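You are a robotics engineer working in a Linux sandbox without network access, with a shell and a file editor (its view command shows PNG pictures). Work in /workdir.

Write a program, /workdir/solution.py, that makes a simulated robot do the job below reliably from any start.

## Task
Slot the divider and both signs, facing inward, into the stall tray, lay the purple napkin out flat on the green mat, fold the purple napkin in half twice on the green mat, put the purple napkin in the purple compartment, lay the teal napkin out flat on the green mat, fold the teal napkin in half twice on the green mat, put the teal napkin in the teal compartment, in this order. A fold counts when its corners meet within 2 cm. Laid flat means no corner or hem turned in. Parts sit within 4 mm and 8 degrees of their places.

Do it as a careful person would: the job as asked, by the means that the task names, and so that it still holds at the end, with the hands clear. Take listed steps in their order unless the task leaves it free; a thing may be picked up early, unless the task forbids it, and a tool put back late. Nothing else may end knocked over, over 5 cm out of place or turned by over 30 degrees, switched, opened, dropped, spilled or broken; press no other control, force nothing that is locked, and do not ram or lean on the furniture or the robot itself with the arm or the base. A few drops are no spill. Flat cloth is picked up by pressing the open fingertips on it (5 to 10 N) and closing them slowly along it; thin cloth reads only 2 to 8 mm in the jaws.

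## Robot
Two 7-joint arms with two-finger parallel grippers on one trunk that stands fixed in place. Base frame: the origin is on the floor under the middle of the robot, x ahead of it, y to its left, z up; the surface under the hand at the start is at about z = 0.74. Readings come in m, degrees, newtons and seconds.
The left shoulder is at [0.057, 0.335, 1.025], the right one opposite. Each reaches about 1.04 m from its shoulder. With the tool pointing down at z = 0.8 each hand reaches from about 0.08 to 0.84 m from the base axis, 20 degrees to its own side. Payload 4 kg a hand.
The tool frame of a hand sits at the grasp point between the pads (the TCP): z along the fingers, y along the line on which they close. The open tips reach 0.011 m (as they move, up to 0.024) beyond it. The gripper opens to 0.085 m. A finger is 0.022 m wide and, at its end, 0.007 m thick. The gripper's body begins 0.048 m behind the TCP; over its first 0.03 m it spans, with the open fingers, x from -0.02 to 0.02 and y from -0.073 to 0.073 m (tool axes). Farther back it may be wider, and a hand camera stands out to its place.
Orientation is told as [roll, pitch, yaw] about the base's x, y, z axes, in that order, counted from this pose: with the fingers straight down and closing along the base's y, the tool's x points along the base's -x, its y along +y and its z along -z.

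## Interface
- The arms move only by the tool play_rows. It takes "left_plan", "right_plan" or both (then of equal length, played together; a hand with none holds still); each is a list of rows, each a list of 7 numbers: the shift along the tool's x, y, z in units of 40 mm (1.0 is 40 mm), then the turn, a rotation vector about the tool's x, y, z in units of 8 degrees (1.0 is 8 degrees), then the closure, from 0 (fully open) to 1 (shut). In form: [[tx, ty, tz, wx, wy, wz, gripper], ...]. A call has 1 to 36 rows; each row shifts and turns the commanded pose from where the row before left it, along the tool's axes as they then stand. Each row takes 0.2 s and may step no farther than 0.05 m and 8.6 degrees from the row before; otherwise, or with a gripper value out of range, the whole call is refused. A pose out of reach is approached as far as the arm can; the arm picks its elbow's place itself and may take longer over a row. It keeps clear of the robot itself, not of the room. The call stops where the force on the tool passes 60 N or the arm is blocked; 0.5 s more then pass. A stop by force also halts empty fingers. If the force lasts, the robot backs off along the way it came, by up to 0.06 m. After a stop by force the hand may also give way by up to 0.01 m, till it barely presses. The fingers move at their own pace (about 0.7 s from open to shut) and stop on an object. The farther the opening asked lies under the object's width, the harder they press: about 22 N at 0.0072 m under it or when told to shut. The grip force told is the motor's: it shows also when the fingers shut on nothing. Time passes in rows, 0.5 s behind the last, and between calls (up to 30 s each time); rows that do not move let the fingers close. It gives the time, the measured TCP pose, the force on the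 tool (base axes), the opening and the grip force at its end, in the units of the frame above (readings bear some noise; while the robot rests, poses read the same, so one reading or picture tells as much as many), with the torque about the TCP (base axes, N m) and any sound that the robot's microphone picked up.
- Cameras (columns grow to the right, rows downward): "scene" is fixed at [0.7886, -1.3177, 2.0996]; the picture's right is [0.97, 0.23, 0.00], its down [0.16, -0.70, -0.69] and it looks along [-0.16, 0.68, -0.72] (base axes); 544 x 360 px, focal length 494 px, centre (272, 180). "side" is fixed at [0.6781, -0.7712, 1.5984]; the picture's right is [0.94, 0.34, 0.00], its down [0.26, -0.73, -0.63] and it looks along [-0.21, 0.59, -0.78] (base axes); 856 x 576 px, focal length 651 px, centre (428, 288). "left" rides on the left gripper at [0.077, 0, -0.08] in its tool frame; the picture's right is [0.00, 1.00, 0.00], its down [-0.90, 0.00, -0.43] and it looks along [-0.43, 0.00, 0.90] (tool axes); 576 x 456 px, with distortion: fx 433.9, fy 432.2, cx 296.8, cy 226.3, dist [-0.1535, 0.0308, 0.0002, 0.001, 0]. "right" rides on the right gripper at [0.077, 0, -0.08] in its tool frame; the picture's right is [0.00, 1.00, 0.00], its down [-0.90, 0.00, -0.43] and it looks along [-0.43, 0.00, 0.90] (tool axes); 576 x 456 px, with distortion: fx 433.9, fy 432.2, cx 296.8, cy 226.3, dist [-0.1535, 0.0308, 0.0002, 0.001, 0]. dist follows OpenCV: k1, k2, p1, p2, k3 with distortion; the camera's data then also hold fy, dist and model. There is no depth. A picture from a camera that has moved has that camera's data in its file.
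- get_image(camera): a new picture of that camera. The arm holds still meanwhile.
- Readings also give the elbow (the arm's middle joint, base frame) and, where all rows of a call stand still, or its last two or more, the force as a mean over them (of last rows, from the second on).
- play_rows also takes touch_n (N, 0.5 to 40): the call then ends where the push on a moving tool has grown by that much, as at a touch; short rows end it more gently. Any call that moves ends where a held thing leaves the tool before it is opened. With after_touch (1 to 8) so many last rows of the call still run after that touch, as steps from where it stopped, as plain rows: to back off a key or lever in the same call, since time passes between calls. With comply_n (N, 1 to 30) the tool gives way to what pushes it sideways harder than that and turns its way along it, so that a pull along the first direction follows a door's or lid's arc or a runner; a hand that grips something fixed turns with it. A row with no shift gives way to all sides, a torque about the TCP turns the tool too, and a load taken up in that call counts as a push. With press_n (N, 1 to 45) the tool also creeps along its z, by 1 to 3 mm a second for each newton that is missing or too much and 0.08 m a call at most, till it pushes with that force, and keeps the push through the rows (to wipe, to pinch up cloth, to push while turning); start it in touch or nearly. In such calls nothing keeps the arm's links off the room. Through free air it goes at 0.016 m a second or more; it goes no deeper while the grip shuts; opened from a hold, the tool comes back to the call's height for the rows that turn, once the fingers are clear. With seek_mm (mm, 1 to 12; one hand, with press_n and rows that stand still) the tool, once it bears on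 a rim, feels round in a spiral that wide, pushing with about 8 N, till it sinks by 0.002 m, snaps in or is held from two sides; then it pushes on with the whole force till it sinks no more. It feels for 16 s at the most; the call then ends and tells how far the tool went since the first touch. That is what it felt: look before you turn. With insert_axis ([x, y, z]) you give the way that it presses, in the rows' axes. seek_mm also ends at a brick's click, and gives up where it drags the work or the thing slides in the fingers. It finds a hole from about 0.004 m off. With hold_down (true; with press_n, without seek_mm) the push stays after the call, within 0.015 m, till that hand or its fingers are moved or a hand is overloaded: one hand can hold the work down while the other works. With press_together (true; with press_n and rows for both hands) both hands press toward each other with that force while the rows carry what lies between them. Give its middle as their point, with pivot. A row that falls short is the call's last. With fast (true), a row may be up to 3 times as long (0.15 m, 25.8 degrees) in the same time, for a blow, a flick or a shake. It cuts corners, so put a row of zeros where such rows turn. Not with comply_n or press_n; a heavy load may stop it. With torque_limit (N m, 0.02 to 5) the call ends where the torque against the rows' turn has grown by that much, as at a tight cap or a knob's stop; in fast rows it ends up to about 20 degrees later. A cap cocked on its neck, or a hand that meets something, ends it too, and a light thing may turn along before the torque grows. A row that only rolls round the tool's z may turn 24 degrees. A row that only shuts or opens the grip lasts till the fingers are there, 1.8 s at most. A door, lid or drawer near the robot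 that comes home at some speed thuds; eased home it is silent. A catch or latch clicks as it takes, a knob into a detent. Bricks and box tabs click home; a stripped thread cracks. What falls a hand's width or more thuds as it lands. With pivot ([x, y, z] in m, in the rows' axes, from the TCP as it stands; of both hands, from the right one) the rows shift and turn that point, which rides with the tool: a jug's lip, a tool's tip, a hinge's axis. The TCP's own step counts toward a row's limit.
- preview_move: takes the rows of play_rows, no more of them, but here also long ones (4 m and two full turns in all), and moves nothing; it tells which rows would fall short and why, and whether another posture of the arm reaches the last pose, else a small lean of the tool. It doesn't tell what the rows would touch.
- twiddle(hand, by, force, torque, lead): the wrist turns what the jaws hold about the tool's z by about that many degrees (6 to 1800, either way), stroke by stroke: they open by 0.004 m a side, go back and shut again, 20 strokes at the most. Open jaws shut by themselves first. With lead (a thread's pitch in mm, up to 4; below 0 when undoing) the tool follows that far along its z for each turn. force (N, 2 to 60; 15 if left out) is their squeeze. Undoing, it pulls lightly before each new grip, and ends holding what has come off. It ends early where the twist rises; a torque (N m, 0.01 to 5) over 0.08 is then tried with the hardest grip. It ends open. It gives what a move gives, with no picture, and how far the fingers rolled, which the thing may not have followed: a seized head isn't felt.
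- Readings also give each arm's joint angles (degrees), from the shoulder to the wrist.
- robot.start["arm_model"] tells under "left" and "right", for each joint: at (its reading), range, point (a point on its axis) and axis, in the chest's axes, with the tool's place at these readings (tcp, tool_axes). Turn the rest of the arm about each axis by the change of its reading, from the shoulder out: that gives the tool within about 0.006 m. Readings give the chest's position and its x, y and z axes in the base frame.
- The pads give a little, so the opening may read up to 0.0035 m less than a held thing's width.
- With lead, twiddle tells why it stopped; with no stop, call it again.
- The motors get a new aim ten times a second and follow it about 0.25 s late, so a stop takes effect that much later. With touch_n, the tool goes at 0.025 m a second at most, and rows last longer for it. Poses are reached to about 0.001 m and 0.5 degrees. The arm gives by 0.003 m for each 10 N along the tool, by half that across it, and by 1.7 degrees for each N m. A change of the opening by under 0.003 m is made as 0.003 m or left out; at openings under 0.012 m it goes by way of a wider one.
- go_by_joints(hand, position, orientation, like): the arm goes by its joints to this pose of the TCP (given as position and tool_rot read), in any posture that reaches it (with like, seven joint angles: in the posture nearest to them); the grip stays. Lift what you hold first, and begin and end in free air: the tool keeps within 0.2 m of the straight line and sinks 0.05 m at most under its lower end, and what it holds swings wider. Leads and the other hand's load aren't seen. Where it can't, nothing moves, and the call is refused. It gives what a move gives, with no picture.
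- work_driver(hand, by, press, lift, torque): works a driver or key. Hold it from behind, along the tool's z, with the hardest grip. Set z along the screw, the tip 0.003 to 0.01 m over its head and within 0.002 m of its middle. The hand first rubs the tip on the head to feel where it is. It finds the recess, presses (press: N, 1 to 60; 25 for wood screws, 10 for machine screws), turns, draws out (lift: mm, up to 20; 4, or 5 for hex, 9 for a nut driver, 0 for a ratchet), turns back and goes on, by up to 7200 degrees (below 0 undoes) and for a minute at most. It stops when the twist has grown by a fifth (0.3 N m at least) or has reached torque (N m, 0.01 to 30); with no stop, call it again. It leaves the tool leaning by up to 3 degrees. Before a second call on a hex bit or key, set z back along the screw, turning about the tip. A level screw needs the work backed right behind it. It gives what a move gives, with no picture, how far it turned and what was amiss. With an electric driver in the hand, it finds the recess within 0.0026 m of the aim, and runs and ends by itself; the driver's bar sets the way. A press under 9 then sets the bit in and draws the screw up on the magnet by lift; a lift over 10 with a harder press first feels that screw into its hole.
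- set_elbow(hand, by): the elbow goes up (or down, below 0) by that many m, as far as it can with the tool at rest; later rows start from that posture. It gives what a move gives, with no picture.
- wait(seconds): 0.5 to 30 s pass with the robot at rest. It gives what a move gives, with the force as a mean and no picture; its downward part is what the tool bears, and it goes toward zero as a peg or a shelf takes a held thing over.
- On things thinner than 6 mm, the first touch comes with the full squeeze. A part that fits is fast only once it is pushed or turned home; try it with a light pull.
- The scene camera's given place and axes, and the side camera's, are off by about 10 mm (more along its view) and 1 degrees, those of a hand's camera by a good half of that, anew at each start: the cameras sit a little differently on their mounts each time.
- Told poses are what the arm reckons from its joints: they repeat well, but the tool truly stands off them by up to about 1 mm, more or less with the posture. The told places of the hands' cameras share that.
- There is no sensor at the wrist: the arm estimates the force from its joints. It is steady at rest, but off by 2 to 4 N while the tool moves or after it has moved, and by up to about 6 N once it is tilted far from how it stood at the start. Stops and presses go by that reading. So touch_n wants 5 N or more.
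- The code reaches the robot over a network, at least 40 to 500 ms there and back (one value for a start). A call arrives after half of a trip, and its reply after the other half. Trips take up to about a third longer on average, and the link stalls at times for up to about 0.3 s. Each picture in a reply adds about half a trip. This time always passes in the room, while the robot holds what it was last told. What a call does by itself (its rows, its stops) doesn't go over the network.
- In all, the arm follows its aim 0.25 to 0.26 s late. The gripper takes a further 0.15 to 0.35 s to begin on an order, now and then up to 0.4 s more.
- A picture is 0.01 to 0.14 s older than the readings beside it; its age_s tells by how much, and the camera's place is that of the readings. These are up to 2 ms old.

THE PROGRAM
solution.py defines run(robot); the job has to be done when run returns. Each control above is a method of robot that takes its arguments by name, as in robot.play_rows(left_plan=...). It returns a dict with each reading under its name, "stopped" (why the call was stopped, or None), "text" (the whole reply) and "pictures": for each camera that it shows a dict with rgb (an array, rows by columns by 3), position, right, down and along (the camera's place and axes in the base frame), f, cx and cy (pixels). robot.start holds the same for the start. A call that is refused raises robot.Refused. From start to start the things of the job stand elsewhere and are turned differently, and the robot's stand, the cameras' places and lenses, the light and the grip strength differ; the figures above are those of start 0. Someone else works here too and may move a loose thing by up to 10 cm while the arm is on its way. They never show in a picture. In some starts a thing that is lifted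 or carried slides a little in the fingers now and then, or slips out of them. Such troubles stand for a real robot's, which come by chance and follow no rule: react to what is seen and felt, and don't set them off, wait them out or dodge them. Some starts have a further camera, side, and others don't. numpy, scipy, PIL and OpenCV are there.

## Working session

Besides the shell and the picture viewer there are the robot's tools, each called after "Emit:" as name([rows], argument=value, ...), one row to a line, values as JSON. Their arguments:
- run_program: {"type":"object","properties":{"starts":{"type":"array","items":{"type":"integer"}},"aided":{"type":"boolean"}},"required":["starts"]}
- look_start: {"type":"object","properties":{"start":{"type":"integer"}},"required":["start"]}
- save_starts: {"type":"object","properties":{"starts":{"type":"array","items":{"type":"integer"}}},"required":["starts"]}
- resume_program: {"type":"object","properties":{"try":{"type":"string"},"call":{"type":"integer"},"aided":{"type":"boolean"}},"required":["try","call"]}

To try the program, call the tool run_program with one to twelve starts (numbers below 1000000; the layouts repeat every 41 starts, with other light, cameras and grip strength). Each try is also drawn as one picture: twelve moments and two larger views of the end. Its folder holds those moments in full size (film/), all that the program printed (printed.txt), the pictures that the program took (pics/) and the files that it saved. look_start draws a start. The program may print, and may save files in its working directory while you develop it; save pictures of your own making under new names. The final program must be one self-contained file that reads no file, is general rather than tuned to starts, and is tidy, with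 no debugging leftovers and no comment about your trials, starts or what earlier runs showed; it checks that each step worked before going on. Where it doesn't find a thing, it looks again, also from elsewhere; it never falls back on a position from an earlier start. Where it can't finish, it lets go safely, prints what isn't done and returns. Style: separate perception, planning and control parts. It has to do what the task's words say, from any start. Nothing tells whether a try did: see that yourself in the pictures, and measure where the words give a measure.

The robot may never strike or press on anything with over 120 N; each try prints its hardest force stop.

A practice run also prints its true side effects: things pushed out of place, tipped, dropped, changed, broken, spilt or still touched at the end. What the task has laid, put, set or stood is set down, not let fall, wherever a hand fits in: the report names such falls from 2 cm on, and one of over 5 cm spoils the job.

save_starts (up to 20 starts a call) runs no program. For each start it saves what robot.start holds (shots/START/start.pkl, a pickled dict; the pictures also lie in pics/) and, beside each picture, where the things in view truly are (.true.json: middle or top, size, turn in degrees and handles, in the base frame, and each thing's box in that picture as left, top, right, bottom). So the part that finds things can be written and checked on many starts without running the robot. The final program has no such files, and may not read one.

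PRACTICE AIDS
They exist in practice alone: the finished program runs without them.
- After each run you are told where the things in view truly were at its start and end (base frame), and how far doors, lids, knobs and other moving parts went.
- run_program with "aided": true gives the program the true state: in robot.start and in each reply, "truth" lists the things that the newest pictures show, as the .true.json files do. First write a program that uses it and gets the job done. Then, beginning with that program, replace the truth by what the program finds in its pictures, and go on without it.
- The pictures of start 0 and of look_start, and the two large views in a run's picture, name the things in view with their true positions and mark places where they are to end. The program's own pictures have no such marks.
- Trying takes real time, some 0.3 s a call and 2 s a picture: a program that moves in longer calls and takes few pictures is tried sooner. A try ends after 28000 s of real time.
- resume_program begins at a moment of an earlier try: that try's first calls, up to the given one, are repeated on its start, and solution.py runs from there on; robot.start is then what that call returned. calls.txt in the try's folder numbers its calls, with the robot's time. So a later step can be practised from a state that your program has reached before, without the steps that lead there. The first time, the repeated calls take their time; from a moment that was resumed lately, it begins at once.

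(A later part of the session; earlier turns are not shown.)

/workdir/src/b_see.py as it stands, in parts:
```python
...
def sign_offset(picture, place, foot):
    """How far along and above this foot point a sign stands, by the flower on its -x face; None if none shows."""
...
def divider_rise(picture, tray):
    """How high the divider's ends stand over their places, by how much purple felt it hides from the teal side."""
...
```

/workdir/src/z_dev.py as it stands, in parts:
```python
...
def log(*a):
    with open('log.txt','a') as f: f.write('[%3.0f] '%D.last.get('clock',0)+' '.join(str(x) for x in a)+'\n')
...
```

Emit:
run_program(starts=[28,29,30,31,32,33,34,35,36,38,39,40], aided=true)

```text
start 28: the program ran to its end; ended at 465 s after 242 calls; force stops 0; side effects: none; picture: runs/038_start28/film.png
truly, at the start (base frame, m): plywood divider middle [0.718, -0.052, 0.767], turned -95.0 degrees; stall sign middle [0.678, 0.0, 0.776], turned -95.0 degrees; stall sign middle [0.67, -0.096, 0.776], turned -95.0 degrees; purple napkin middle [0.397, 0.333, 0.74], its own corners [[0.253, 0.469, 0.74], [0.261, 0.189, 0.74], [0.541, 0.197, 0.74], [0.533, 0.477, 0.74]], 100% lying open; green mat top [0.45, 0.015, 0.74], turned -90.0 degrees; purple compartment top [0.381, -0.32, 0.745], turned -90.0 degrees; teal napkin middle [0.72, 0.34, 0.74], its own corners [[0.58, 0.48, 0.74], [0.58, 0.2, 0.74], [0.86, 0.2, 0.74], [0.86, 0.48, 0.74]], 100% lying open; teal compartment top [0.572, -0.32, 0.745], turned -90.0 degrees; stall tray middle [0.485, -0.32, 0.757], turned -90.0 degrees; sign block middle [0.696, -0.05, 0.75], turned -95.0 degrees
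truly, at the end (base frame, m): plywood divider middle [0.563, -0.299, 0.783], turned -90.0 degrees; stall sign middle [0.667, -0.173, 0.741], turned -58.0 degrees; stall sign middle [0.679, -0.369, 0.79], turned -90.0 degrees; purple napkin middle [0.397, 0.333, 0.74], its own corners [[0.253, 0.469, 0.74], [0.261, 0.189, 0.74], [0.541, 0.197, 0.74], [0.533, 0.477, 0.74]], 100% lying open; green mat top [0.45, 0.015, 0.74], turned -90.0 degrees; purple compartment top [0.38, -0.32, 0.745], turned -90.0 degrees; teal napkin middle [0.72, 0.34, 0.74], its own corners [[0.58, 0.48, 0.74], [0.58, 0.2, 0.74], [0.86, 0.2, 0.74], [0.86, 0.48, 0.74]], 100% lying open; teal compartment top [0.571, -0.32, 0.745], turned -90.0 degrees; stall tray middle [0.485, -0.32, 0.757], turned -90.0 degrees

start 29: the program ran to its end; ended at 543 s after 286 calls; force stops 0; side effects: none; picture: runs/038_start29/film.png
truly, at the start (base frame, m): plywood divider middle [0.662, 0.005, 0.767], turned -90.0 degrees; stall sign middle [0.618, 0.053, 0.776], turned -90.0 degrees; stall sign middle [0.618, -0.043, 0.776], turned -90.0 degrees; purple napkin middle [0.37, 0.39, 0.74], its own corners [[0.23, 0.53, 0.74], [0.23, 0.25, 0.74], [0.51, 0.25, 0.74], [0.51, 0.53, 0.74]], 100% lying open; green mat top [0.4, 0.065, 0.74], turned -90.0 degrees; purple compartment top [0.33, -0.27, 0.745], turned -90.0 degrees; teal napkin middle [0.67, 0.39, 0.74], its own corners [[0.53, 0.53, 0.74], [0.53, 0.25, 0.74], [0.81, 0.25, 0.74], [0.81, 0.53, 0.74]], 100% lying open; teal compartment top [0.521, -0.27, 0.745], turned -90.0 degrees; stall tray middle [0.435, -0.27, 0.757], turned -90.0 degrees; sign block middle [0.64, 0.005, 0.75], turned -90.0 degrees
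truly, at the end (base frame, m): plywood divider middle [0.423, -0.27, 0.767], turned -90.0 degrees; stall sign middle [0.626, -0.222, 0.79], turned -90.0 degrees; stall sign middle [0.627, -0.317, 0.79], turned -90.0 degrees; purple napkin middle [0.37, 0.39, 0.74], its own corners [[0.23, 0.53, 0.74], [0.23, 0.25, 0.74], [0.51, 0.25, 0.74], [0.51, 0.53, 0.74]], 100% lying open; green mat top [0.4, 0.065, 0.74], turned -90.0 degrees; purple compartment top [0.328, -0.27, 0.745], turned -90.0 degrees; teal napkin middle [0.67, 0.39, 0.74], its own corners [[0.53, 0.53, 0.74], [0.53, 0.25, 0.74], [0.81, 0.25, 0.74], [0.81, 0.53, 0.74]], 100% lying open; teal compartment top [0.519, -0.269, 0.745], turned -90.0 degrees; stall tray middle [0.433, -0.27, 0.757], turned -90.0 degrees

start 30: the program ran to its end; ended at 527 s after 265 calls; force stops 0; side effects: none; picture: runs/038_start30/film.png
truly, at the start (base frame, m): plywood divider middle [0.662, -0.095, 0.767], turned -90.0 degrees; stall sign middle [0.618, -0.047, 0.776], turned -90.0 degrees; stall sign middle [0.618, -0.143, 0.776], turned -90.0 degrees; purple napkin middle [0.37, 0.29, 0.74], its own corners [[0.23, 0.43, 0.74], [0.23, 0.15, 0.74], [0.51, 0.15, 0.74], [0.51, 0.43, 0.74]], 100% lying open; green mat top [0.4, -0.035, 0.74], turned -90.0 degrees; purple compartment top [0.331, -0.37, 0.745], turned -90.0 degrees; teal napkin middle [0.67, 0.29, 0.74], its own corners [[0.53, 0.43, 0.74], [0.53, 0.15, 0.74], [0.81, 0.15, 0.74], [0.81, 0.43, 0.74]], 100% lying open; teal compartment top [0.522, -0.37, 0.745], turned -90.0 degrees; stall tray middle [0.435, -0.37, 0.757], turned -90.0 degrees; sign block middle [0.64, -0.095, 0.75], turned -90.0 degrees
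truly, at the end (base frame, m): plywood divider middle [0.426, -0.366, 0.767], turned -90.0 degrees; stall sign middle [0.629, -0.319, 0.79], turned -91.0 degrees; stall sign middle [0.628, -0.415, 0.79], turned -90.0 degrees; purple napkin middle [0.37, 0.29, 0.74], its own corners [[0.23, 0.43, 0.74], [0.23, 0.15, 0.74], [0.51, 0.15, 0.74], [0.51, 0.43, 0.74]], 100% lying open; green mat top [0.4, -0.035, 0.74], turned -90.0 degrees; purple compartment top [0.33, -0.365, 0.745], turned -90.0 degrees; teal napkin middle [0.67, 0.29, 0.74], its own corners [[0.53, 0.43, 0.74], [0.53, 0.15, 0.74], [0.81, 0.15, 0.74], [0.81, 0.43, 0.74]], 100% lying open; teal compartment top [0.521, -0.366, 0.745], turned -90.0 degrees; stall tray middle [0.435, -0.366, 0.757], turned -90.0 degrees

start 31: the program ran to its end; ended at 628 s after 303 calls; force stops 0; side effects: none; picture: runs/038_start31/film.png
truly, at the start (base frame, m): plywood divider middle [0.662, 0.005, 0.767], turned -90.0 degrees; stall sign middle [0.618, 0.053, 0.776], turned -90.0 degrees; stall sign middle [0.618, -0.043, 0.776], turned -90.0 degrees; purple napkin middle [0.37, 0.39, 0.74], its own corners [[0.23, 0.53, 0.74], [0.23, 0.25, 0.74], [0.51, 0.25, 0.74], [0.51, 0.53, 0.74]], 100% lying open; green mat top [0.4, 0.065, 0.74], turned -90.0 degrees; purple compartment top [0.33, -0.27, 0.745], turned -90.0 degrees; teal napkin middle [0.67, 0.39, 0.74], its own corners [[0.53, 0.53, 0.74], [0.53, 0.25, 0.74], [0.81, 0.25, 0.74], [0.81, 0.53, 0.74]], 100% lying open; teal compartment top [0.521, -0.27, 0.745], turned -90.0 degrees; stall tray middle [0.435, -0.27, 0.757], turned -90.0 degrees
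truly, at the end (base frame, m): plywood divider middle [0.426, -0.269, 0.767], turned -90.0 degrees; stall sign middle [0.63, -0.223, 0.79], turned -91.0 degrees; stall sign middle [0.628, -0.319, 0.79], turned -91.0 degrees; purple napkin middle [0.37, 0.39, 0.74], its own corners [[0.23, 0.53, 0.74], [0.23, 0.25, 0.74], [0.51, 0.25, 0.74], [0.51, 0.53, 0.74]], 100% lying open; green mat top [0.4, 0.065, 0.74], turned -90.0 degrees; purple compartment top [0.33, -0.268, 0.745], turned -91.0 degrees; teal napkin middle [0.67, 0.39, 0.74], its own corners [[0.53, 0.53, 0.74], [0.53, 0.25, 0.74], [0.81, 0.25, 0.74], [0.81, 0.53, 0.74]], 100% lying open; teal compartment top [0.521, -0.269, 0.745], turned -91.0 degrees; stall tray middle [0.435, -0.269, 0.757], turned -91.0 degrees

start 32: the program ran to its end; ended at 533 s after 275 calls; force stops 0; side effects: none; picture: runs/038_start32/film.png
truly, at the start (base frame, m): plywood divider middle [0.662, -0.095, 0.767], turned -90.0 degrees; stall sign middle [0.618, -0.047, 0.776], turned -90.0 degrees; stall sign middle [0.618, -0.143, 0.776], turned -90.0 degrees; purple napkin middle [0.37, 0.29, 0.74], its own corners [[0.23, 0.43, 0.74], [0.23, 0.15, 0.74], [0.51, 0.15, 0.74], [0.51, 0.43, 0.74]], 100% lying open; green mat top [0.4, -0.035, 0.74], turned -90.0 degrees; purple compartment top [0.331, -0.37, 0.745], turned -90.0 degrees; teal napkin middle [0.67, 0.29, 0.74], its own corners [[0.53, 0.43, 0.74], [0.53, 0.15, 0.74], [0.81, 0.15, 0.74], [0.81, 0.43, 0.74]], 100% lying open; teal compartment top [0.522, -0.37, 0.745], turned -90.0 degrees; sign block middle [0.64, -0.095, 0.75], turned -90.0 degrees; stall tray middle [0.435, -0.37, 0.757], turned -90.0 degrees
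truly, at the end (base frame, m): plywood divider middle [0.426, -0.368, 0.767], turned -90.0 degrees; stall sign middle [0.629, -0.321, 0.79], turned -90.0 degrees; stall sign middle [0.416, -0.138, 0.741], turned -99.0 degrees; purple napkin middle [0.37, 0.29, 0.74], its own corners [[0.23, 0.43, 0.74], [0.23, 0.15, 0.74], [0.51, 0.15, 0.74], [0.51, 0.43, 0.74]], 100% lying open; green mat top [0.4, -0.035, 0.74], turned -90.0 degrees; purple compartment top [0.33, -0.368, 0.745], turned -90.0 degrees; teal napkin middle [0.67, 0.29, 0.74], its own corners [[0.53, 0.43, 0.74], [0.53, 0.15, 0.74], [0.81, 0.15, 0.74], [0.81, 0.43, 0.74]], 100% lying open; teal compartment top [0.521, -0.368, 0.745], turned -90.0 degrees; stall tray middle [0.435, -0.368, 0.757], turned -90.0 degrees

start 33: the program ran to its end; ended at 508 s after 267 calls; force stops 0; side effects: none; picture: runs/038_start33/film.png
truly, at the start (base frame, m): plywood divider middle [0.662, -0.095, 0.767], turned -90.0 degrees; stall sign middle [0.618, -0.047, 0.776], turned -90.0 degrees; stall sign middle [0.618, -0.143, 0.776], turned -90.0 degrees; purple napkin middle [0.37, 0.29, 0.74], its own corners [[0.23, 0.43, 0.74], [0.23, 0.15, 0.74], [0.51, 0.15, 0.74], [0.51, 0.43, 0.74]], 100% lying open; green mat top [0.4, -0.035, 0.74], turned -90.0 degrees; purple compartment top [0.33, -0.37, 0.745], turned -90.0 degrees; teal napkin middle [0.67, 0.29, 0.74], its own corners [[0.53, 0.43, 0.74], [0.53, 0.15, 0.74], [0.81, 0.15, 0.74], [0.81, 0.43, 0.74]], 100% lying open; teal compartment top [0.521, -0.37, 0.745], turned -90.0 degrees; sign block middle [0.64, -0.095, 0.75], turned -90.0 degrees; stall tray middle [0.435, -0.37, 0.757], turned -90.0 degrees
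truly, at the end (base frame, m): plywood divider middle [0.425, -0.37, 0.767], turned -90.0 degrees; stall sign middle [0.628, -0.322, 0.79], turned -90.0 degrees; stall sign middle [0.628, -0.418, 0.79], turned -90.0 degrees; purple napkin middle [0.37, 0.29, 0.74], its own corners [[0.23, 0.43, 0.74], [0.23, 0.15, 0.74], [0.51, 0.15, 0.74], [0.51, 0.43, 0.74]], 100% lying open; green mat top [0.4, -0.035, 0.74], turned -90.0 degrees; purple compartment top [0.33, -0.369, 0.745], turned -90.0 degrees; teal napkin middle [0.67, 0.29, 0.74], its own corners [[0.53, 0.43, 0.74], [0.53, 0.15, 0.74], [0.81, 0.15, 0.74], [0.81, 0.43, 0.74]], 100% lying open; teal compartment top [0.521, -0.369, 0.745], turned -90.0 degrees; stall tray middle [0.434, -0.369, 0.757], turned -90.0 degrees

start 34: the program ran to its end; ended at 560 s after 285 calls; force stops 0; side effects: none; picture: runs/038_start34/film.png
truly, at the start (base frame, m): plywood divider middle [0.662, -0.095, 0.767], turned -90.0 degrees; stall sign middle [0.618, -0.047, 0.776], turned -90.0 degrees; stall sign middle [0.618, -0.143, 0.776], turned -90.0 degrees; purple napkin middle [0.37, 0.29, 0.74], its own corners [[0.23, 0.43, 0.74], [0.23, 0.15, 0.74], [0.51, 0.15, 0.74], [0.51, 0.43, 0.74]], 100% lying open; green mat top [0.4, -0.035, 0.74], turned -90.0 degrees; purple compartment top [0.33, -0.37, 0.745], turned -90.0 degrees; teal napkin middle [0.67, 0.29, 0.74], its own corners [[0.53, 0.43, 0.74], [0.53, 0.15, 0.74], [0.81, 0.15, 0.74], [0.81, 0.43, 0.74]], 100% lying open; teal compartment top [0.521, -0.37, 0.745], turned -90.0 degrees; stall tray middle [0.435, -0.37, 0.757], turned -90.0 degrees; sign block middle [0.64, -0.095, 0.75], turned -90.0 degrees
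truly, at the end (base frame, m): plywood divider middle [0.427, -0.373, 0.781], turned -90.0 degrees; stall sign middle [0.451, -0.203, 0.741], turned -92.0 degrees; stall sign middle [0.629, -0.416, 0.79], turned -90.0 degrees; purple napkin middle [0.37, 0.29, 0.74], its own corners [[0.23, 0.43, 0.74], [0.23, 0.15, 0.74], [0.51, 0.15, 0.74], [0.51, 0.43, 0.74]], 100% lying open; green mat top [0.4, -0.035, 0.74], turned -90.0 degrees; purple compartment top [0.331, -0.37, 0.745], turned -90.0 degrees; teal napkin middle [0.67, 0.29, 0.74], its own corners [[0.53, 0.43, 0.74], [0.53, 0.15, 0.74], [0.81, 0.15, 0.74], [0.81, 0.43, 0.74]], 100% lying open; teal compartment top [0.522, -0.369, 0.745], turned -90.0 degrees; stall tray middle [0.435, -0.369, 0.757], turned -90.0 degrees

start 35: the program ran to its end; ended at 518 s after 261 calls; force stops 0; side effects: none; picture: runs/038_start35/film.png
truly, at the start (base frame, m): plywood divider middle [0.662, -0.095, 0.767], turned -90.0 degrees; stall sign middle [0.618, -0.047, 0.776], turned -90.0 degrees; stall sign middle [0.618, -0.143, 0.776], turned -90.0 degrees; purple napkin middle [0.37, 0.29, 0.74], its own corners [[0.23, 0.43, 0.74], [0.23, 0.15, 0.74], [0.51, 0.15, 0.74], [0.51, 0.43, 0.74]], 100% lying open; green mat top [0.4, -0.035, 0.74], turned -90.0 degrees; purple compartment top [0.331, -0.37, 0.745], turned -90.0 degrees; teal napkin middle [0.67, 0.29, 0.74], its own corners [[0.53, 0.43, 0.74], [0.53, 0.15, 0.74], [0.81, 0.15, 0.74], [0.81, 0.43, 0.74]], 100% lying open; teal compartment top [0.522, -0.37, 0.745], turned -90.0 degrees; sign block middle [0.64, -0.095, 0.75], turned -90.0 degrees; stall tray middle [0.435, -0.37, 0.757], turned -90.0 degrees
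truly, at the end (base frame, m): plywood divider middle [0.502, -0.332, 0.784], turned -88.0 degrees; stall sign middle [0.615, -0.305, 0.79], turned -88.0 degrees; stall sign middle [0.629, -0.215, 0.741], turned -82.0 degrees; purple napkin middle [0.37, 0.29, 0.74], its own corners [[0.23, 0.43, 0.74], [0.23, 0.15, 0.74], [0.51, 0.15, 0.74], [0.51, 0.43, 0.74]], 100% lying open; green mat top [0.4, -0.035, 0.74], turned -90.0 degrees; purple compartment top [0.318, -0.364, 0.745], turned -88.0 degrees; teal napkin middle [0.67, 0.29, 0.74], its own corners [[0.53, 0.43, 0.74], [0.53, 0.15, 0.74], [0.81, 0.15, 0.74], [0.81, 0.43, 0.74]], 100% lying open; teal compartment top [0.509, -0.357, 0.745], turned -88.0 degrees; stall tray middle [0.423, -0.36, 0.757], turned -88.0 degrees

start 36: the program ran to its end; ended at 571 s after 303 calls; force stops 0; side effects: none; picture: runs/038_start36/film.png
truly, at the start (base frame, m): plywood divider middle [0.662, -0.095, 0.767], turned -90.0 degrees; stall sign middle [0.618, -0.047, 0.776], turned -90.0 degrees; stall sign middle [0.618, -0.143, 0.776], turned -90.0 degrees; purple napkin middle [0.37, 0.29, 0.74], its own corners [[0.23, 0.43, 0.74], [0.23, 0.15, 0.74], [0.51, 0.15, 0.74], [0.51, 0.43, 0.74]], 100% lying open; green mat top [0.4, -0.035, 0.74], turned -90.0 degrees; purple compartment top [0.33, -0.37, 0.745], turned -90.0 degrees; teal napkin middle [0.67, 0.29, 0.74], its own corners [[0.53, 0.43, 0.74], [0.53, 0.15, 0.74], [0.81, 0.15, 0.74], [0.81, 0.43, 0.74]], 100% lying open; teal compartment top [0.521, -0.37, 0.745], turned -90.0 degrees; sign block middle [0.64, -0.095, 0.75], turned -90.0 degrees; stall tray middle [0.435, -0.37, 0.757], turned -90.0 degrees
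truly, at the end (base frame, m): plywood divider middle [0.425, -0.37, 0.767], turned -90.0 degrees; stall sign middle [0.606, -0.236, 0.744], turned -134.0 degrees; stall sign middle [0.591, -0.224, 0.741], turned -57.0 degrees; purple napkin middle [0.37, 0.29, 0.74], its own corners [[0.23, 0.43, 0.74], [0.23, 0.15, 0.74], [0.51, 0.15, 0.74], [0.51, 0.43, 0.74]], 100% lying open; green mat top [0.4, -0.035, 0.74], turned -90.0 degrees; purple compartment top [0.329, -0.369, 0.745], turned -90.0 degrees; teal napkin middle [0.67, 0.29, 0.74], its own corners [[0.53, 0.43, 0.74], [0.53, 0.15, 0.74], [0.81, 0.15, 0.74], [0.81, 0.43, 0.74]], 100% lying open; teal compartment top [0.52, -0.371, 0.745], turned -90.0 degrees; stall tray middle [0.434, -0.37, 0.757], turned -90.0 degrees

start 38: the program ran to its end; ended at 569 s after 248 calls; force stops 0; side effects: none; picture: runs/038_start38/film.png
truly, at the start (base frame, m): plywood divider middle [0.662, -0.095, 0.767], turned -90.0 degrees; stall sign middle [0.618, -0.047, 0.776], turned -90.0 degrees; stall sign middle [0.618, -0.143, 0.776], turned -90.0 degrees; purple napkin middle [0.37, 0.29, 0.74], its own corners [[0.23, 0.43, 0.74], [0.23, 0.15, 0.74], [0.51, 0.15, 0.74], [0.51, 0.43, 0.74]], 100% lying open; green mat top [0.4, -0.035, 0.74], turned -90.0 degrees; purple compartment top [0.33, -0.37, 0.745], turned -90.0 degrees; teal napkin middle [0.67, 0.29, 0.74], its own corners [[0.53, 0.43, 0.74], [0.53, 0.15, 0.74], [0.81, 0.15, 0.74], [0.81, 0.43, 0.74]], 100% lying open; teal compartment top [0.521, -0.37, 0.745], turned -90.0 degrees; sign block middle [0.64, -0.095, 0.75], turned -90.0 degrees; stall tray middle [0.435, -0.37, 0.757], turned -90.0 degrees
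truly, at the end (base frame, m): plywood divider middle [0.427, -0.367, 0.767], turned -90.0 degrees; stall sign middle [0.607, -0.229, 0.752], turned -90.0 degrees; stall sign middle [0.59, -0.223, 0.741], turned -61.0 degrees; purple napkin middle [0.37, 0.29, 0.74], its own corners [[0.23, 0.43, 0.74], [0.23, 0.15, 0.74], [0.51, 0.15, 0.74], [0.51, 0.43, 0.74]], 100% lying open; green mat top [0.4, -0.035, 0.74], turned -90.0 degrees; purple compartment top [0.331, -0.365, 0.745], turned -90.0 degrees; teal napkin middle [0.67, 0.29, 0.74], its own corners [[0.53, 0.43, 0.74], [0.53, 0.15, 0.74], [0.81, 0.15, 0.74], [0.81, 0.43, 0.74]], 100% lying open; teal compartment top [0.522, -0.367, 0.745], turned -90.0 degrees; stall tray middle [0.436, -0.366, 0.757], turned -90.0 degrees

start 39: the program ran to its end; ended at 588 s after 278 calls; force stops 0; side effects: none; picture: runs/038_start39/film.png
truly, at the start (base frame, m): plywood divider middle [0.662, -0.095, 0.767], turned -90.0 degrees; stall sign middle [0.618, -0.047, 0.776], turned -90.0 degrees; stall sign middle [0.618, -0.143, 0.776], turned -90.0 degrees; purple napkin middle [0.37, 0.29, 0.74], its own corners [[0.23, 0.43, 0.74], [0.23, 0.15, 0.74], [0.51, 0.15, 0.74], [0.51, 0.43, 0.74]], 100% lying open; green mat top [0.4, -0.035, 0.74], turned -90.0 degrees; purple compartment top [0.331, -0.37, 0.745], turned -90.0 degrees; teal napkin middle [0.67, 0.29, 0.74], its own corners [[0.53, 0.43, 0.74], [0.53, 0.15, 0.74], [0.81, 0.15, 0.74], [0.81, 0.43, 0.74]], 100% lying open; teal compartment top [0.522, -0.37, 0.745], turned -90.0 degrees; sign block middle [0.64, -0.095, 0.75], turned -90.0 degrees; stall tray middle [0.435, -0.37, 0.757], turned -90.0 degrees
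truly, at the end (base frame, m): plywood divider middle [0.422, -0.37, 0.767], turned -90.0 degrees; stall sign middle [0.625, -0.32, 0.79], turned -90.0 degrees; stall sign middle [0.626, -0.416, 0.79], turned -90.0 degrees; purple napkin middle [0.37, 0.29, 0.74], its own corners [[0.23, 0.43, 0.74], [0.23, 0.15, 0.74], [0.51, 0.15, 0.74], [0.51, 0.43, 0.74]], 100% lying open; green mat top [0.4, -0.035, 0.74], turned -90.0 degrees; purple compartment top [0.327, -0.37, 0.745], turned -90.0 degrees; teal napkin middle [0.67, 0.29, 0.74], its own corners [[0.53, 0.43, 0.74], [0.53, 0.15, 0.74], [0.81, 0.15, 0.74], [0.81, 0.43, 0.74]], 100% lying open; teal compartment top [0.518, -0.369, 0.745], turned -90.0 degrees; stall tray middle [0.432, -0.369, 0.757], turned -90.0 degrees

start 40: the program ran to its end; ended at 717 s after 358 calls; force stops 0; side effects: none; picture: runs/038_start40/film.png
truly, at the start (base frame, m): plywood divider middle [0.662, -0.095, 0.767], turned -90.0 degrees; stall sign middle [0.618, -0.047, 0.776], turned -90.0 degrees; stall sign middle [0.618, -0.143, 0.776], turned -90.0 degrees; purple napkin middle [0.37, 0.29, 0.74], its own corners [[0.23, 0.43, 0.74], [0.23, 0.15, 0.74], [0.51, 0.15, 0.74], [0.51, 0.43, 0.74]], 100% lying open; green mat top [0.4, -0.035, 0.74], turned -90.0 degrees; purple compartment top [0.33, -0.37, 0.745], turned -90.0 degrees; teal napkin middle [0.67, 0.29, 0.74], its own corners [[0.53, 0.43, 0.74], [0.53, 0.15, 0.74], [0.81, 0.15, 0.74], [0.81, 0.43, 0.74]], 100% lying open; teal compartment top [0.521, -0.37, 0.745], turned -90.0 degrees; sign block middle [0.64, -0.095, 0.75], turned -90.0 degrees; stall tray middle [0.435, -0.37, 0.757], turned -90.0 degrees
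truly, at the end (base frame, m): plywood divider middle [0.426, -0.368, 0.767], turned -90.0 degrees; stall sign middle [0.629, -0.32, 0.79], turned -90.0 degrees; stall sign middle [0.628, -0.417, 0.79], turned -90.0 degrees; purple napkin middle [0.37, 0.29, 0.74], its own corners [[0.23, 0.43, 0.74], [0.23, 0.15, 0.74], [0.51, 0.15, 0.74], [0.51, 0.43, 0.74]], 100% lying open; green mat top [0.4, -0.035, 0.74], turned -90.0 degrees; purple compartment top [0.33, -0.367, 0.745], turned -90.0 degrees; teal napkin middle [0.67, 0.29, 0.74], its own corners [[0.53, 0.43, 0.74], [0.53, 0.15, 0.74], [0.81, 0.15, 0.74], [0.81, 0.43, 0.74]], 100% lying open; teal compartment top [0.521, -0.368, 0.745], turned -90.0 degrees; stall tray middle [0.435, -0.368, 0.757], turned -90.0 degrees
```

```bash
cd /workdir; cat > pl.sh <<'E'
r=$1; shift
for s in "$@"; do echo "== $s"; grep -v "fit_tray\|fit_block\|cal \|END\|induced\|sign_offset.*None\|divider_rise.*None\|left the tool" runs/${r}_start$s/log.txt | sed 's/array//g; s/  */ /g; s/np\.\(True\|False\)_/\1/; s/[(),'"'"']//g; s/lean \[0. 0. 0.\]//; s/Trying again: the//' | cut -c1-165; done
E
bash pl.sh 038 28 32 34 35 | grep -v "lower to"
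```

```text
== 28
[ 93] DROP divider 0.89
[111] FOUND 061 0.64 [ 494.4 -267.1 770.6] n [-0.12 0.19 -0.97] [[ 495. -264. 769.] yaw -83.0 tilt 88 [0.745 0.792]]
[111] catches 66 [r 44 68 279 21]
[126] close right True w 43.7 of 44.0 lean [ 6.9 -11.2 0. ] tips z 15.0
[150] on mat 076 [454.9 -68.6 89.2] False [454. -68. 742.] yaw 179.0 tilt 90 [0.74 0.744]
[159] close left True w 44.0 of 44.0  tips z -1.6
[188] over right 0.0 [-1. -7. -0.] tilt 175
[201] over right 0.0 [-2. -7. -5.] tilt 168
[213] over right 0.0 [ -1. -7. -10.] tilt 170
[224] over right 0.0 [ -2. -7. -11.] tilt 170
[232] TROUBLE the divider does not go into its slot
[277] DROP first sign 0.91
[294] FOUND 164 0.84 [ 631.3 -298.  748.8] n [-0.04 -0.01 -1.0] [[ 634. -293. 746.] yaw -89.0 tilt 90 [0.745 0.747]]
[294] catches 6 [r 72 85 180 3]
[310] close right True w 72.0 of 72.0  tips z -3.1
[333] on mat 179 [451.1 -68.7 179.2] False [451. -68. 741.] yaw -91.0 tilt 90 [0.74 0.742]
[343] close left True w 72.0 of 72.0  tips z -7.4
[376] over right 0.0 [-1. -2. -1.] tilt 1
[385] sign_offset 203_ri [1.3 0.9]
[385] SEAT first sign [ 0. -1. 0.] -90.0 0
[419] DROP second sign 0.82
[437] FOUND 234 0.81 [ 645.4 -180.2 754. ] n [0.07 0.26 -0.96] [[ 648. -175. 753.] yaw -62.0 tilt 102 [0.738 0.768]]
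[437] catches 4 [r 60 84 116 9]
[458] REACH 239 [stay let_go] .5 -46.1] right_elbow: [0.3749 -0.263 1.2951] right hand out of reach approached as far as the arm can: row 1 row 1: the arm cant take 
[460] TROUBLE the right hand does not get to where it is sent
== 32
[ 98] DROP divider 0.37
[101] divider_rise 053_ri [-19.4 -19.7]
[103] divider_rise 055_ri [-19.8 -20.1]
[116] FOUND 061 0.05 [ 619.7 -117.1 785.6] n [-0.96 -0.01 -0.26] [[ 623. -137. 782.] yaw -90.0 tilt 11 [0.76 0.804]]
[116] catches 66 [r 4 28 271 49]
[136] close right True w 5.9 of 4.0 lean [-0. -0. 0.] tips z 48.2
[161] on mat 076 [ 379.4 -116.3 90.2] True [ 380. -116. 742.] yaw -180.0 tilt 90 [0.74 0.744]
[171] close left True w 44.0 of 44.0  tips z -2.1
[201] over right 0.0 [-0. -0. 1.] tilt 4
[214] divider_rise 104_ri [-0.1 0.2]
[214] SEAT divider [-0. 0. 0.] -90.0 0
[296] TROUBLE the first sign cannot be gripped
[330] DROP second sign 0.68
[348] FOUND 193 0.68 [ 653.4 -187.8 762.2] n [0.04 0.01 -1.0] [[ 653. -187. 761.] yaw -90.0 tilt 90 [0.76 0.762] [ 414. -135. 741.] yaw -99.0 tilt 90 [0.74 0.742]]
[348] catches 12 [r 72 85 180 17]
[362] close right True w 71.9 of 72.0 lean [-1.2 -0.3 0. ] tips z 10.7
[368] PRINT  second sign has slipped out of the fingers.
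[388] FOUND 211 0.68 [ 500.9 -143.7 741.5] n [0.01 0.0 -1.0] [[ 501. -143. 741.] yaw -88.0 tilt 90 [0.74 0.742] [ 414. -135. 741.] yaw -99.0 tilt 90 [0.74 0.742]]
[388] catches 12 [r 60 84 272 -3]
[403] close right True w 60.1 of 60.0 lean [-0.3 -0.1 0. ] tips z -5.0
[427] on mat 226 [ 396.4 -113.9 269.5] True [ 399. -115. 744.] yaw 180.0 tilt 90 [0.742 0.745]
[438] close left True w 71.9 of 72.0  tips z -6.7
[444] PRINT  second sign has slipped out of the fingers.
[468] FOUND 245 0.12 [ 427.8 -115.4 743.4] n [0.03 0.01 -1.0] [[ 428. -115. 744.] yaw 179.0 tilt 90 [0.742 0.745] [ 409. -136. 741.] yaw -99.0 tilt 90 [0.74 0.742]]
[481] on mat 250 [ 427.3 -113.9 268.9] True [ 428. -115. 744.] yaw 179.0 tilt 90 [0.742 0.745]
[493] close left True w 71.9 of 72.0  tips z -6.8
[520] over right 0.0 [ 0. -1. 4.] tilt 1
[529] sign_offset 274_ri [ 0.2 -0. ]
[529] SEAT second sign [ 0. -1. 0.] -90.0 0
== 34
[ 65] find_block 028_sc None BAD
[ 65] find_block 029_si [-605. 991. 0.] BAD
[ 71] find_block 031_ri None BAD
[ 74] find_block 033_ri None BAD
[119] DROP divider 0.25
[122] divider_rise 060_ri [-20.1 -20.2]
[124] divider_rise 062_ri [-19.7 -19.9]
[139] FOUND 068 0.02 None []
[165] over right 0 [-0. -3. 13.] tilt 5
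[179] divider_rise 093_ri [19.4 6.2]
[181] divider_rise 095_ri [19.1 5.9]
[196] FOUND 101 0.02 None [[ 426. -373. 781.] yaw -90.0 tilt 10 [0.745 0.818]]
[277] TROUBLE the divider cannot be gripped
[314] DROP first sign 0.90
[334] FOUND 184 0.71 [ 673.4 -353.8 743. ] n [-0.07 -0.01 -1.0] [[ 672. -356. 741.] yaw -90.0 tilt 90 [0.74 0.742]]
[334] catches 6 [r 72 85 180 -2]
[351] close right True w 71.9 of 72.0  tips z -8.2
[375] on mat 200 [ 397.5 -113.7 0.2] True [ 398. -114. 741.] yaw -90.0 tilt 90 [0.74 0.742]
[391] close left True w 71.9 of 72.0  tips z -7.0
[427] over right 0.0 [-1. 3. -0.] tilt 0
[436] sign_offset 226_ri [ 1.2 -0. ]
[436] SEAT first sign [0. 1. 0.] -90.0 0
[474] DROP second sign 0.43
[494] FOUND 257 0.74 [580.8 -88.  755.4] n [0.34 0.02 -0.94] [[581. -89. 753.] yaw -101.0 tilt 110 [0.739 0.767]]
[494] catches 10 [r 72 85 168 5]
[510] close right True w 71.9 of 72.0 lean [-19.7 -1.2 0. ] tips z -1.7
[533] on mat 272 [ 396.9 -113.  178.5] False [ 397. -114. 741.] yaw -92.0 tilt 90 [0.74 0.742]
[536] still_there 274_le NO
[539] on mat 276 [ 448.8 -173.  178.3] False [ 449. -173. 741.] yaw -92.0 tilt 90 [0.74 0.742]
[554] TROUBLE the left hand does not get to where it is sent
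== 35
[ 68] find_block 032_sc None BAD
[109] DROP divider 0.50
[112] divider_rise 058_ri [-19.7 -20.3]
[113] divider_rise 060_ri [-19.3 -20. ]
[128] FOUND 066 0.68 [ 566.2 -176.6 741.8] n [-0.05 -0.01 -1.0] [[ 569. -177. 742.] yaw -83.0 tilt 90 [0.74 0.744]]
[128] catches 12 [r 44 68 277 -1]
[144] close right True w 44.0 of 44.0 lean [2.6 0.5 0. ] tips z -1.5
[170] on mat 081 [ 400.4 -114.1 90.4] False [ 400. -114. 742.] yaw -180.0 tilt 90 [0.74 0.744]
[181] close left True w 44.0 of 44.0  tips z -1.2
[212] over right 0.0 [-2. -2. -4.] tilt 177
[228] over right 0.0 [-2. -3. -2.] tilt 167
[242] over right 0.0 [-1.1 -2.8 -7. ] tilt 168
[254] over right 0.0 [-1.1 -1.8 -8. ] tilt 170
[263] TROUBLE the divider does not go into its slot
[310] DROP first sign 0.59
[328] FOUND 171 0.80 [ 585.4 -219.6 753.5] n [0.19 0.21 -0.96] [[ 587. -220. 753.] yaw -86.0 tilt 102 [0.738 0.768]]
[328] catches 6 [r 60 84 272 3]
[350] close right False w 18.8 of 59.7 lean [-5.6 -6.2 0. ] tips z 50.3
[350] PRINT  fingers have missed the fallen first sign.
[369] FOUND 188 0.83 [ 609.5 -217.2 742. ] n [0.01 -0.0 -1.0] [[ 611. -217. 741.] yaw -85.0 tilt 90 [0.74 0.742]]
[369] catches 6 [r 60 84 275 -2]
[390] close right False w 54.0 of 60.0 lean [-0.7 0. 0. ] tips z 54.4
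[390] PRINT  fingers have missed the fallen first sign.
[409] FOUND 206 0.82 [ 627.  -214.  743.4] n [0.03 0.04 -1.0] [[ 629. -215. 741.] yaw -82.0 tilt 90 [0.74 0.742]]
[409] catches 0 []
[409] TROUBLE there is no room for the fingers at the fallen first sign
[448] DROP second sign 0.95
[467] FOUND 238 0.00 None [[ 629. -215. 741.] yaw -82.0 tilt 90 [0.74 0.742]]
[491] over right 0 [-1.2 -1.4 -2. ] tilt 0
[514] sign_offset 260_ri [0.9 0.6]
[514] SEAT second sign [-0.2 0.3 0. ] -88.0 0
```

```bash
cd /workdir; bash pl.sh 038 36 38 31 40 | grep -v "lower to"
```

```text
== 36
[ 99] DROP divider 0.39
[101] divider_rise 057_ri [-18. -18.4]
[103] divider_rise 059_ri [-17.8 -18.2]
[116] FOUND 065 0.72 [ 561.6 -179.2 741.1] n [-0.08 0.01 -1.0] [[ 563. -179. 742.] yaw -93.0 tilt 90 [0.74 0.744]]
[116] catches 24 [r 44 68 267 -3]
[132] close right True w 44.1 of 43.9  tips z -1.7
[156] on mat 081 [ 398.3 -115.3 89.8] False [ 399. -115. 742.] yaw 180.0 tilt 90 [0.74 0.744]
[166] close left True w 44.1 of 44.0  tips z -2.1
[194] over right 0.0 [-1. 1. 1.] tilt 177
[207] divider_rise 109_ri [-2.3 -1.8]
[207] SEAT divider [-0. -1. 0.] -90.0 180
[239] DROP first sign 0.55
[256] FOUND 140 0.02 None [[ 622. -222. 776.] yaw -90.0 tilt 42 [0.73 0.822]]
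[327] TROUBLE the first sign cannot be gripped
[358] DROP second sign 0.92
[376] FOUND 223 0.84 [ 593.8 -225.3 752.9] n [0.05 0.01 -1.0] [[ 605. -235. 744.] yaw -139.0 tilt 90 [0.742 0.745] [ 590. -222. 741.] yaw -62.0 tilt 90 [0.74 0.742]]
[376] catches 4 [r 60 84 120 16]
[398] close right False w 14.1 of 60.0 lean [-3.1 -0.8 0. ] tips z 64.6
[398] PRINT  fingers have missed the fallen second sign.
[418] FOUND 240 0.84 [ 593.2 -225.3 753.2] n [0.05 0.01 -1.0] [[ 605. -235. 744.] yaw -137.0 tilt 90 [0.742 0.745] [ 590. -222. 741.] yaw -60.0 tilt 90 [0.74 0.742]]
[418] catches 4 [r 60 84 123 16]
[438] close right False w 14.1 of 60.0 lean [-1.3 -0.2 0. ] tips z 67.9
[438] PRINT  fingers have missed the fallen second sign.
[458] FOUND 257 0.84 [ 593.3 -225.4 753.4] n [0.04 0.0 -1.0] [[ 604. -235. 744.] yaw -137.0 tilt 90 [0.742 0.745] [ 590. -222. 741.] yaw -60.0 tilt 90 [0.74 0.742]]
[458] catches 6 [r 60 84 122 16]
[479] close right False w 14.1 of 60.0 lean [-2.6 -0.1 0. ] tips z 65.6
[479] PRINT  fingers have missed the fallen second sign.
[498] FOUND 274 0.85 [ 592.2 -226.5 753.4] n [0.05 0.01 -1.0] [[ 604. -236. 744.] yaw -136.0 tilt 90 [0.742 0.745] [ 589. -223. 741.] yaw -59.0 tilt 90 [0.74 0.742]]
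[498] catches 4 [r 60 84 122 16]
[519] close right False w 14.1 of 60.0 lean [-3.1 -0.5 0. ] tips z 68.3
[519] PRINT  fingers have missed the fallen second sign.
[538] FOUND 291 0.84 [ 594.1 -226.2 754.1] n [0.06 0.0 -1.0] [[ 605. -236. 744.] yaw -137.0 tilt 90 [0.742 0.745] [ 591. -223. 741.] yaw -60.0 tilt 90 [0.74 0.742]]
[538] catches 6 [r 60 84 121 16]
[560] close right False w 14.1 of 60.0 lean [-3.7 -0. 0. ] tips z 64.9
[560] PRINT  fingers have missed the fallen second sign.
[567] TROUBLE the second sign does not come to sit in its slot
== 38
[120] DROP divider 0.61
[123] divider_rise 055_ri [-18.3 -18.5]
[126] divider_rise 057_ri [-18.1 -18.3]
[141] FOUND 063 0.85 [ 552.8 -198.7 761.8] n [-0.02 -0.18 -0.98] [[ 551. -199. 761.] yaw -81.0 tilt 88 [0.74 0.782]]
[141] catches 66 [r 44 68 278 11]
[158] close right True w 43.5 of 43.9  tips z 4.6
[185] on mat 078 [ 399.5 -113.5 90.1] False [ 399. -114. 742.] yaw -180.0 tilt 90 [0.74 0.744]
[197] close left True w 44.0 of 44.0  tips z -2.1
[230] over right 0.0 [ 1. 2. -0.] tilt 177
[246] divider_rise 106_ri [-1.1 -1. ]
[246] SEAT divider [-0. -1. 0.] -90.0 180
[287] DROP first sign 0.44
[308] FOUND 137 0.82 [ 592.2 -222.8 742.7] n [0.0 -0.01 -1.0] [[ 590. -223. 741.] yaw -61.0 tilt 90 [0.74 0.742]]
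[308] catches 0 []
[308] TROUBLE there is no room for the fingers at the fallen first sign
[352] DROP second sign 0.79
[373] FOUND 168 0.08 [ 624.  -229.4 765.6] n [-0.87 -0.08 -0.49] [[ 607. -229. 752.] yaw -90.0 tilt 90 [0.742 0.763] [ 590. -223. 741.] yaw -61.0 tilt 90 [0.74 0.742
[373] catches 66 [r 2 26 276 36]
[395] close right False w 14.0 of 2.0 lean [-29.4 -2.8 0. ] tips z 87.5
[395] PRINT  fingers have missed the fallen second sign.
[416] FOUND 185 0.08 [ 623.6 -229.4 765.4] n [-0.87 -0.08 -0.49] [[ 607. -229. 752.] yaw -90.0 tilt 90 [0.742 0.763] [ 590. -223. 741.] yaw -61.0 tilt 90 [0.74 0.742
[416] catches 66 [r 2 26 275 36]
[436] close right False w 14.0 of 2.0 lean [-28.9 -2.8 0. ] tips z 88.1
[436] PRINT  fingers have missed the fallen second sign.
[457] FOUND 202 0.08 [ 623.7 -229.2 765.4] n [-0.87 -0.08 -0.49] [[ 607. -229. 752.] yaw -90.0 tilt 90 [0.742 0.763] [ 590. -223. 741.] yaw -61.0 tilt 90 [0.74 0.742
[457] catches 66 [r 2 26 275 36]
[477] close right False w 14.0 of 2.0 lean [-28.9 -2.7 0. ] tips z 89.4
[477] PRINT  fingers have missed the fallen second sign.
[498] FOUND 219 0.08 [ 623.4 -229.3 765.5] n [-0.87 -0.07 -0.49] [[ 607. -229. 752.] yaw -90.0 tilt 90 [0.742 0.763] [ 590. -223. 741.] yaw -61.0 tilt 90 [0.74 0.742
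[498] catches 66 [r 2 26 275 36]
[519] close right False w 14.0 of 2.0 lean [-29.2 -2.4 0. ] tips z 88.1
[519] PRINT  fingers have missed the fallen second sign.
[540] FOUND 236 0.08 [ 623.5 -230.2 765.2] n [-0.87 -0.07 -0.49] [[ 607. -229. 752.] yaw -90.0 tilt 90 [0.742 0.763] [ 590. -223. 741.] yaw -61.0 tilt 90 [0.74 0.742
[540] catches 66 [r 2 26 275 36]
[559] close right False w 14.0 of 2.0 lean [-14.6 -1.2 0. ] tips z 93.0
[559] PRINT  fingers have missed the fallen second sign.
[564] TROUBLE the second sign does not come to sit in its slot
== 31
[ 96] DROP divider 0.93
[114] FOUND 061 0.53 [ 438.9 -215.1 768.5] n [-0.13 0.21 -0.97] [[ 438. -214. 769.] yaw -86.0 tilt 90 [0.745 0.793]]
[114] catches 66 [r 44 68 275 19]
[130] close right True w 43.9 of 44.0 lean [ 7.6 -12. 0. ] tips z 11.8
[154] on mat 076 [400.4 -17.6 90.1] False [400. -17. 742.] yaw 180.0 tilt 90 [0.74 0.744]
[163] close left True w 43.9 of 44.0  tips z -1.8
[192] over right 0.0 [-1. 1. -0.] tilt 177
[205] divider_rise 104_ri [-1.3 -1.1]
[205] SEAT divider [-0. -1. 0.] -90.0 180
[239] DROP first sign 0.30
[257] FOUND 135 0.79 [651.6 -45.9 761.5] n [0.02 0.01 -1.0] [[650. -44. 761.] yaw -90.0 tilt 90 [0.76 0.762]]
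[257] catches 12 [r 72 85 180 17]
[273] close right True w 72.0 of 72.0  tips z 11.7
[296] on mat 150 [396.6 -15.8 -0.1] True [396. -15. 741.] yaw -90.0 tilt 90 [0.74 0.742]
[303] still_there 152_le NO
[309] on mat 154 [304.  16.  358.5] True [305. 17. 741.] yaw -91.0 tilt 90 [0.74 0.742]
[323] close left True w 72.0 of 72.0  tips z -7.8
[357] over right 0.0 [ 0. -2. -0.] tilt 0
[366] sign_offset 179_ri [-0.2 -0.7]
[366] SEAT first sign [-1. -1. 0.] -90.0 0
[400] DROP second sign 0.75
[418] FOUND 210 0.80 [ 580.7 -133.  742.4] n [0.01 -0.05 -1.0] [[ 580. -131. 741.] yaw -21.0 tilt 90 [0.74 0.742]]
[418] catches 6 [r 72 85 249 -2]
[438] close right False w 14.0 of 72.0 lean [-0.2 1.4 0. ] tips z 62.4
[438] PRINT  fingers have missed the fallen second sign.
[456] FOUND 228 0.82 [ 605.2 -135.3 742.9] n [0.02 -0.05 -1.0] [[ 604. -133. 741.] yaw -19.0 tilt 90 [0.74 0.742]]
[456] catches 6 [r 72 85 251 -2]
[470] close right True w 72.0 of 72.0  tips z -8.2
[476] PRINT  second sign has slipped out of the fingers.
[496] FOUND 246 0.86 [ 552.1 -101.9 742. ] n [-0.01 0.0 -1.0] [[ 551. -100. 741.] yaw -34.0 tilt 90 [0.74 0.742]]
[496] catches 12 [r 60 84 146 -2]
[517] close right False w 14.0 of 60.0 lean [ 0.7 -0.1 0. ] tips z 49.2
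[517] PRINT  fingers have missed the fallen second sign.
[537] FOUND 263 0.85 [ 554.6 -100.4 742.3] n [-0.01 0.0 -1.0] [[554. -98. 741.] yaw -34.0 tilt 90 [0.74 0.742]]
[537] catches 12 [r 60 84 145 -3]
[551] close right True w 72.0 of 72.0  tips z -8.1
[573] on mat 278 [400.2 -17.4 180.2] False [400. -17. 741.] yaw -90.0 tilt 90 [0.74 0.742]
[583] close left True w 72.0 of 72.0  tips z -7.9
[615] over right 0.0 [-1. -5. -0.] tilt 0
[624] sign_offset 302_ri [ 0.3 -0.7]
[624] SEAT second sign [0.2 1.4 0. ] -91.0 0
== 40
[ 59] find_block 028_sc None BAD
[ 59] find_block 029_si None BAD
[ 63] find_block 031_ri None BAD
[ 66] find_block 033_ri None BAD
[104] DROP divider 0.80
[122] FOUND 068 0.70 [ 452.4 -308.3 770.8] n [-0.09 0.23 -0.97] [[ 451. -308. 769.] yaw -87.0 tilt 88 [0.745 0.794]]
[122] catches 66 [r 44 68 275 19]
[136] close right True w 44.0 of 43.9  tips z 13.2
[159] on mat 083 [ 402.4 -114.8 89. ] False [ 403. -116. 742.] yaw 179.0 tilt 90 [0.74 0.744]
[169] close left True w 44.0 of 44.0  tips z -2.4
[197] over right 0.0 [-1. 1. -0.] tilt 176
[209] divider_rise 111_ri [-1.8 -1. ]
[209] SEAT divider [-0. -1. 0.] -90.0 180
[241] DROP first sign 0.77
[258] FOUND 142 0.54 [ 586.1 -294.7 773.1] n [0.29 0.6 -0.75] [[ 586. -294. 773.] yaw -72.0 tilt 113 [0.741 0.806]]
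[258] catches 4 [r 69 85 191 19]
[273] close right True w 73.9 of 68.8 lean [ -9.2 -18.8 0. ] tips z 10.9
[295] on mat 157 [ 387.1 -112.3 180.3] False [ 388. -113. 741.] yaw -90.0 tilt 90 [0.74 0.742]
[304] close left True w 72.0 of 72.0  tips z -8.5
[310] PRINT  first sign has slipped out of the fingers.
[333] FOUND 176 0.62 [386.9 -92.4 742.8] n [-0.02 -0.0 -1.0] [[387. -92. 741.] yaw -87.0 tilt 90 [0.74 0.742]]
[346] on mat 181 [386.1 -90.8 183.2] False [387. -92. 741.] yaw -87.0 tilt 90 [0.74 0.742]
[355] close left True w 72.0 of 72.0  tips z -8.5
[362] PRINT  first sign has slipped out of the fingers.
[384] FOUND 200 0.80 [ 389.9 -119.3 742.7] n [-0.02 0.01 -1.0] [[ 390. -119. 741.] yaw -81.0 tilt 90 [0.74 0.742]]
[398] on mat 205 [ 389.3 -117.5 188.8] False [ 390. -119. 741.] yaw -81.0 tilt 90 [0.74 0.742]
[408] close left True w 72.0 of 72.0  tips z -8.6
[421] PRINT  first sign has slipped out of the fingers.
[426] stop 216 stopped in row 13 left hand: the arm was blocked; the commanded pose
[446] FOUND 227 0.81 [ 405.4 -197.  742.2] n [-0.03 -0.0 -1.0] [[ 405. -197. 741.] yaw -35.0 tilt 90 [0.74 0.742]]
[446] catches 12 [r 60 84 145 -2]
[462] close right True w 60.0 of 60.0 lean [0.9 0. 0. ] tips z -4.7
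[483] on mat 242 [ 397.9 -113.7 88.9] True [ 399. -115. 741.] yaw -1.0 tilt 90 [0.74 0.742]
[495] close left True w 72.0 of 72.0  tips z -8.6
[526] over right 0.0 [-1. -3. -0.] tilt 0
[534] sign_offset 266_ri [-0.1 -0.6]
[534] SEAT first sign [-1. -1. 0.] -90.0 0
[566] DROP second sign 0.96
[582] FOUND 297 0.70 [ 672.3 -284.7 743.9] n [-0.02 -0.0 -1.0] [[ 672. -285. 741.] yaw -90.0 tilt 90 [0.74 0.742]]
[582] catches 6 [r 72 85 180 -2]
[599] close right True w 72.0 of 72.0  tips z -7.4
[605] PRINT  second sign has slipped out of the fingers.
[623] FOUND 316 0.79 [ 456.8 -152.7 742.9] n [-0.03 0.01 -1.0] [[ 457. -153. 741.] yaw -89.0 tilt 90 [0.74 0.742]]
[623] catches 12 [r 72 85 181 -2]
[638] close right True w 72.0 of 72.0 lean [ 0.9 -0.4 0. ] tips z -7.7
[659] on mat 331 [ 397.1 -114.4 1.1] True [ 397. -116. 741.] yaw -89.0 tilt 90 [0.74 0.742]
[673] close left True w 72.0 of 72.0  tips z -8.5
[706] over right 0.0 [ 0. -0. -1.] tilt 1
[714] sign_offset 357_ri [ 0.7 -0.6]
[714] SEAT second sign [ 0. -0. 0.] -90.0 0
```

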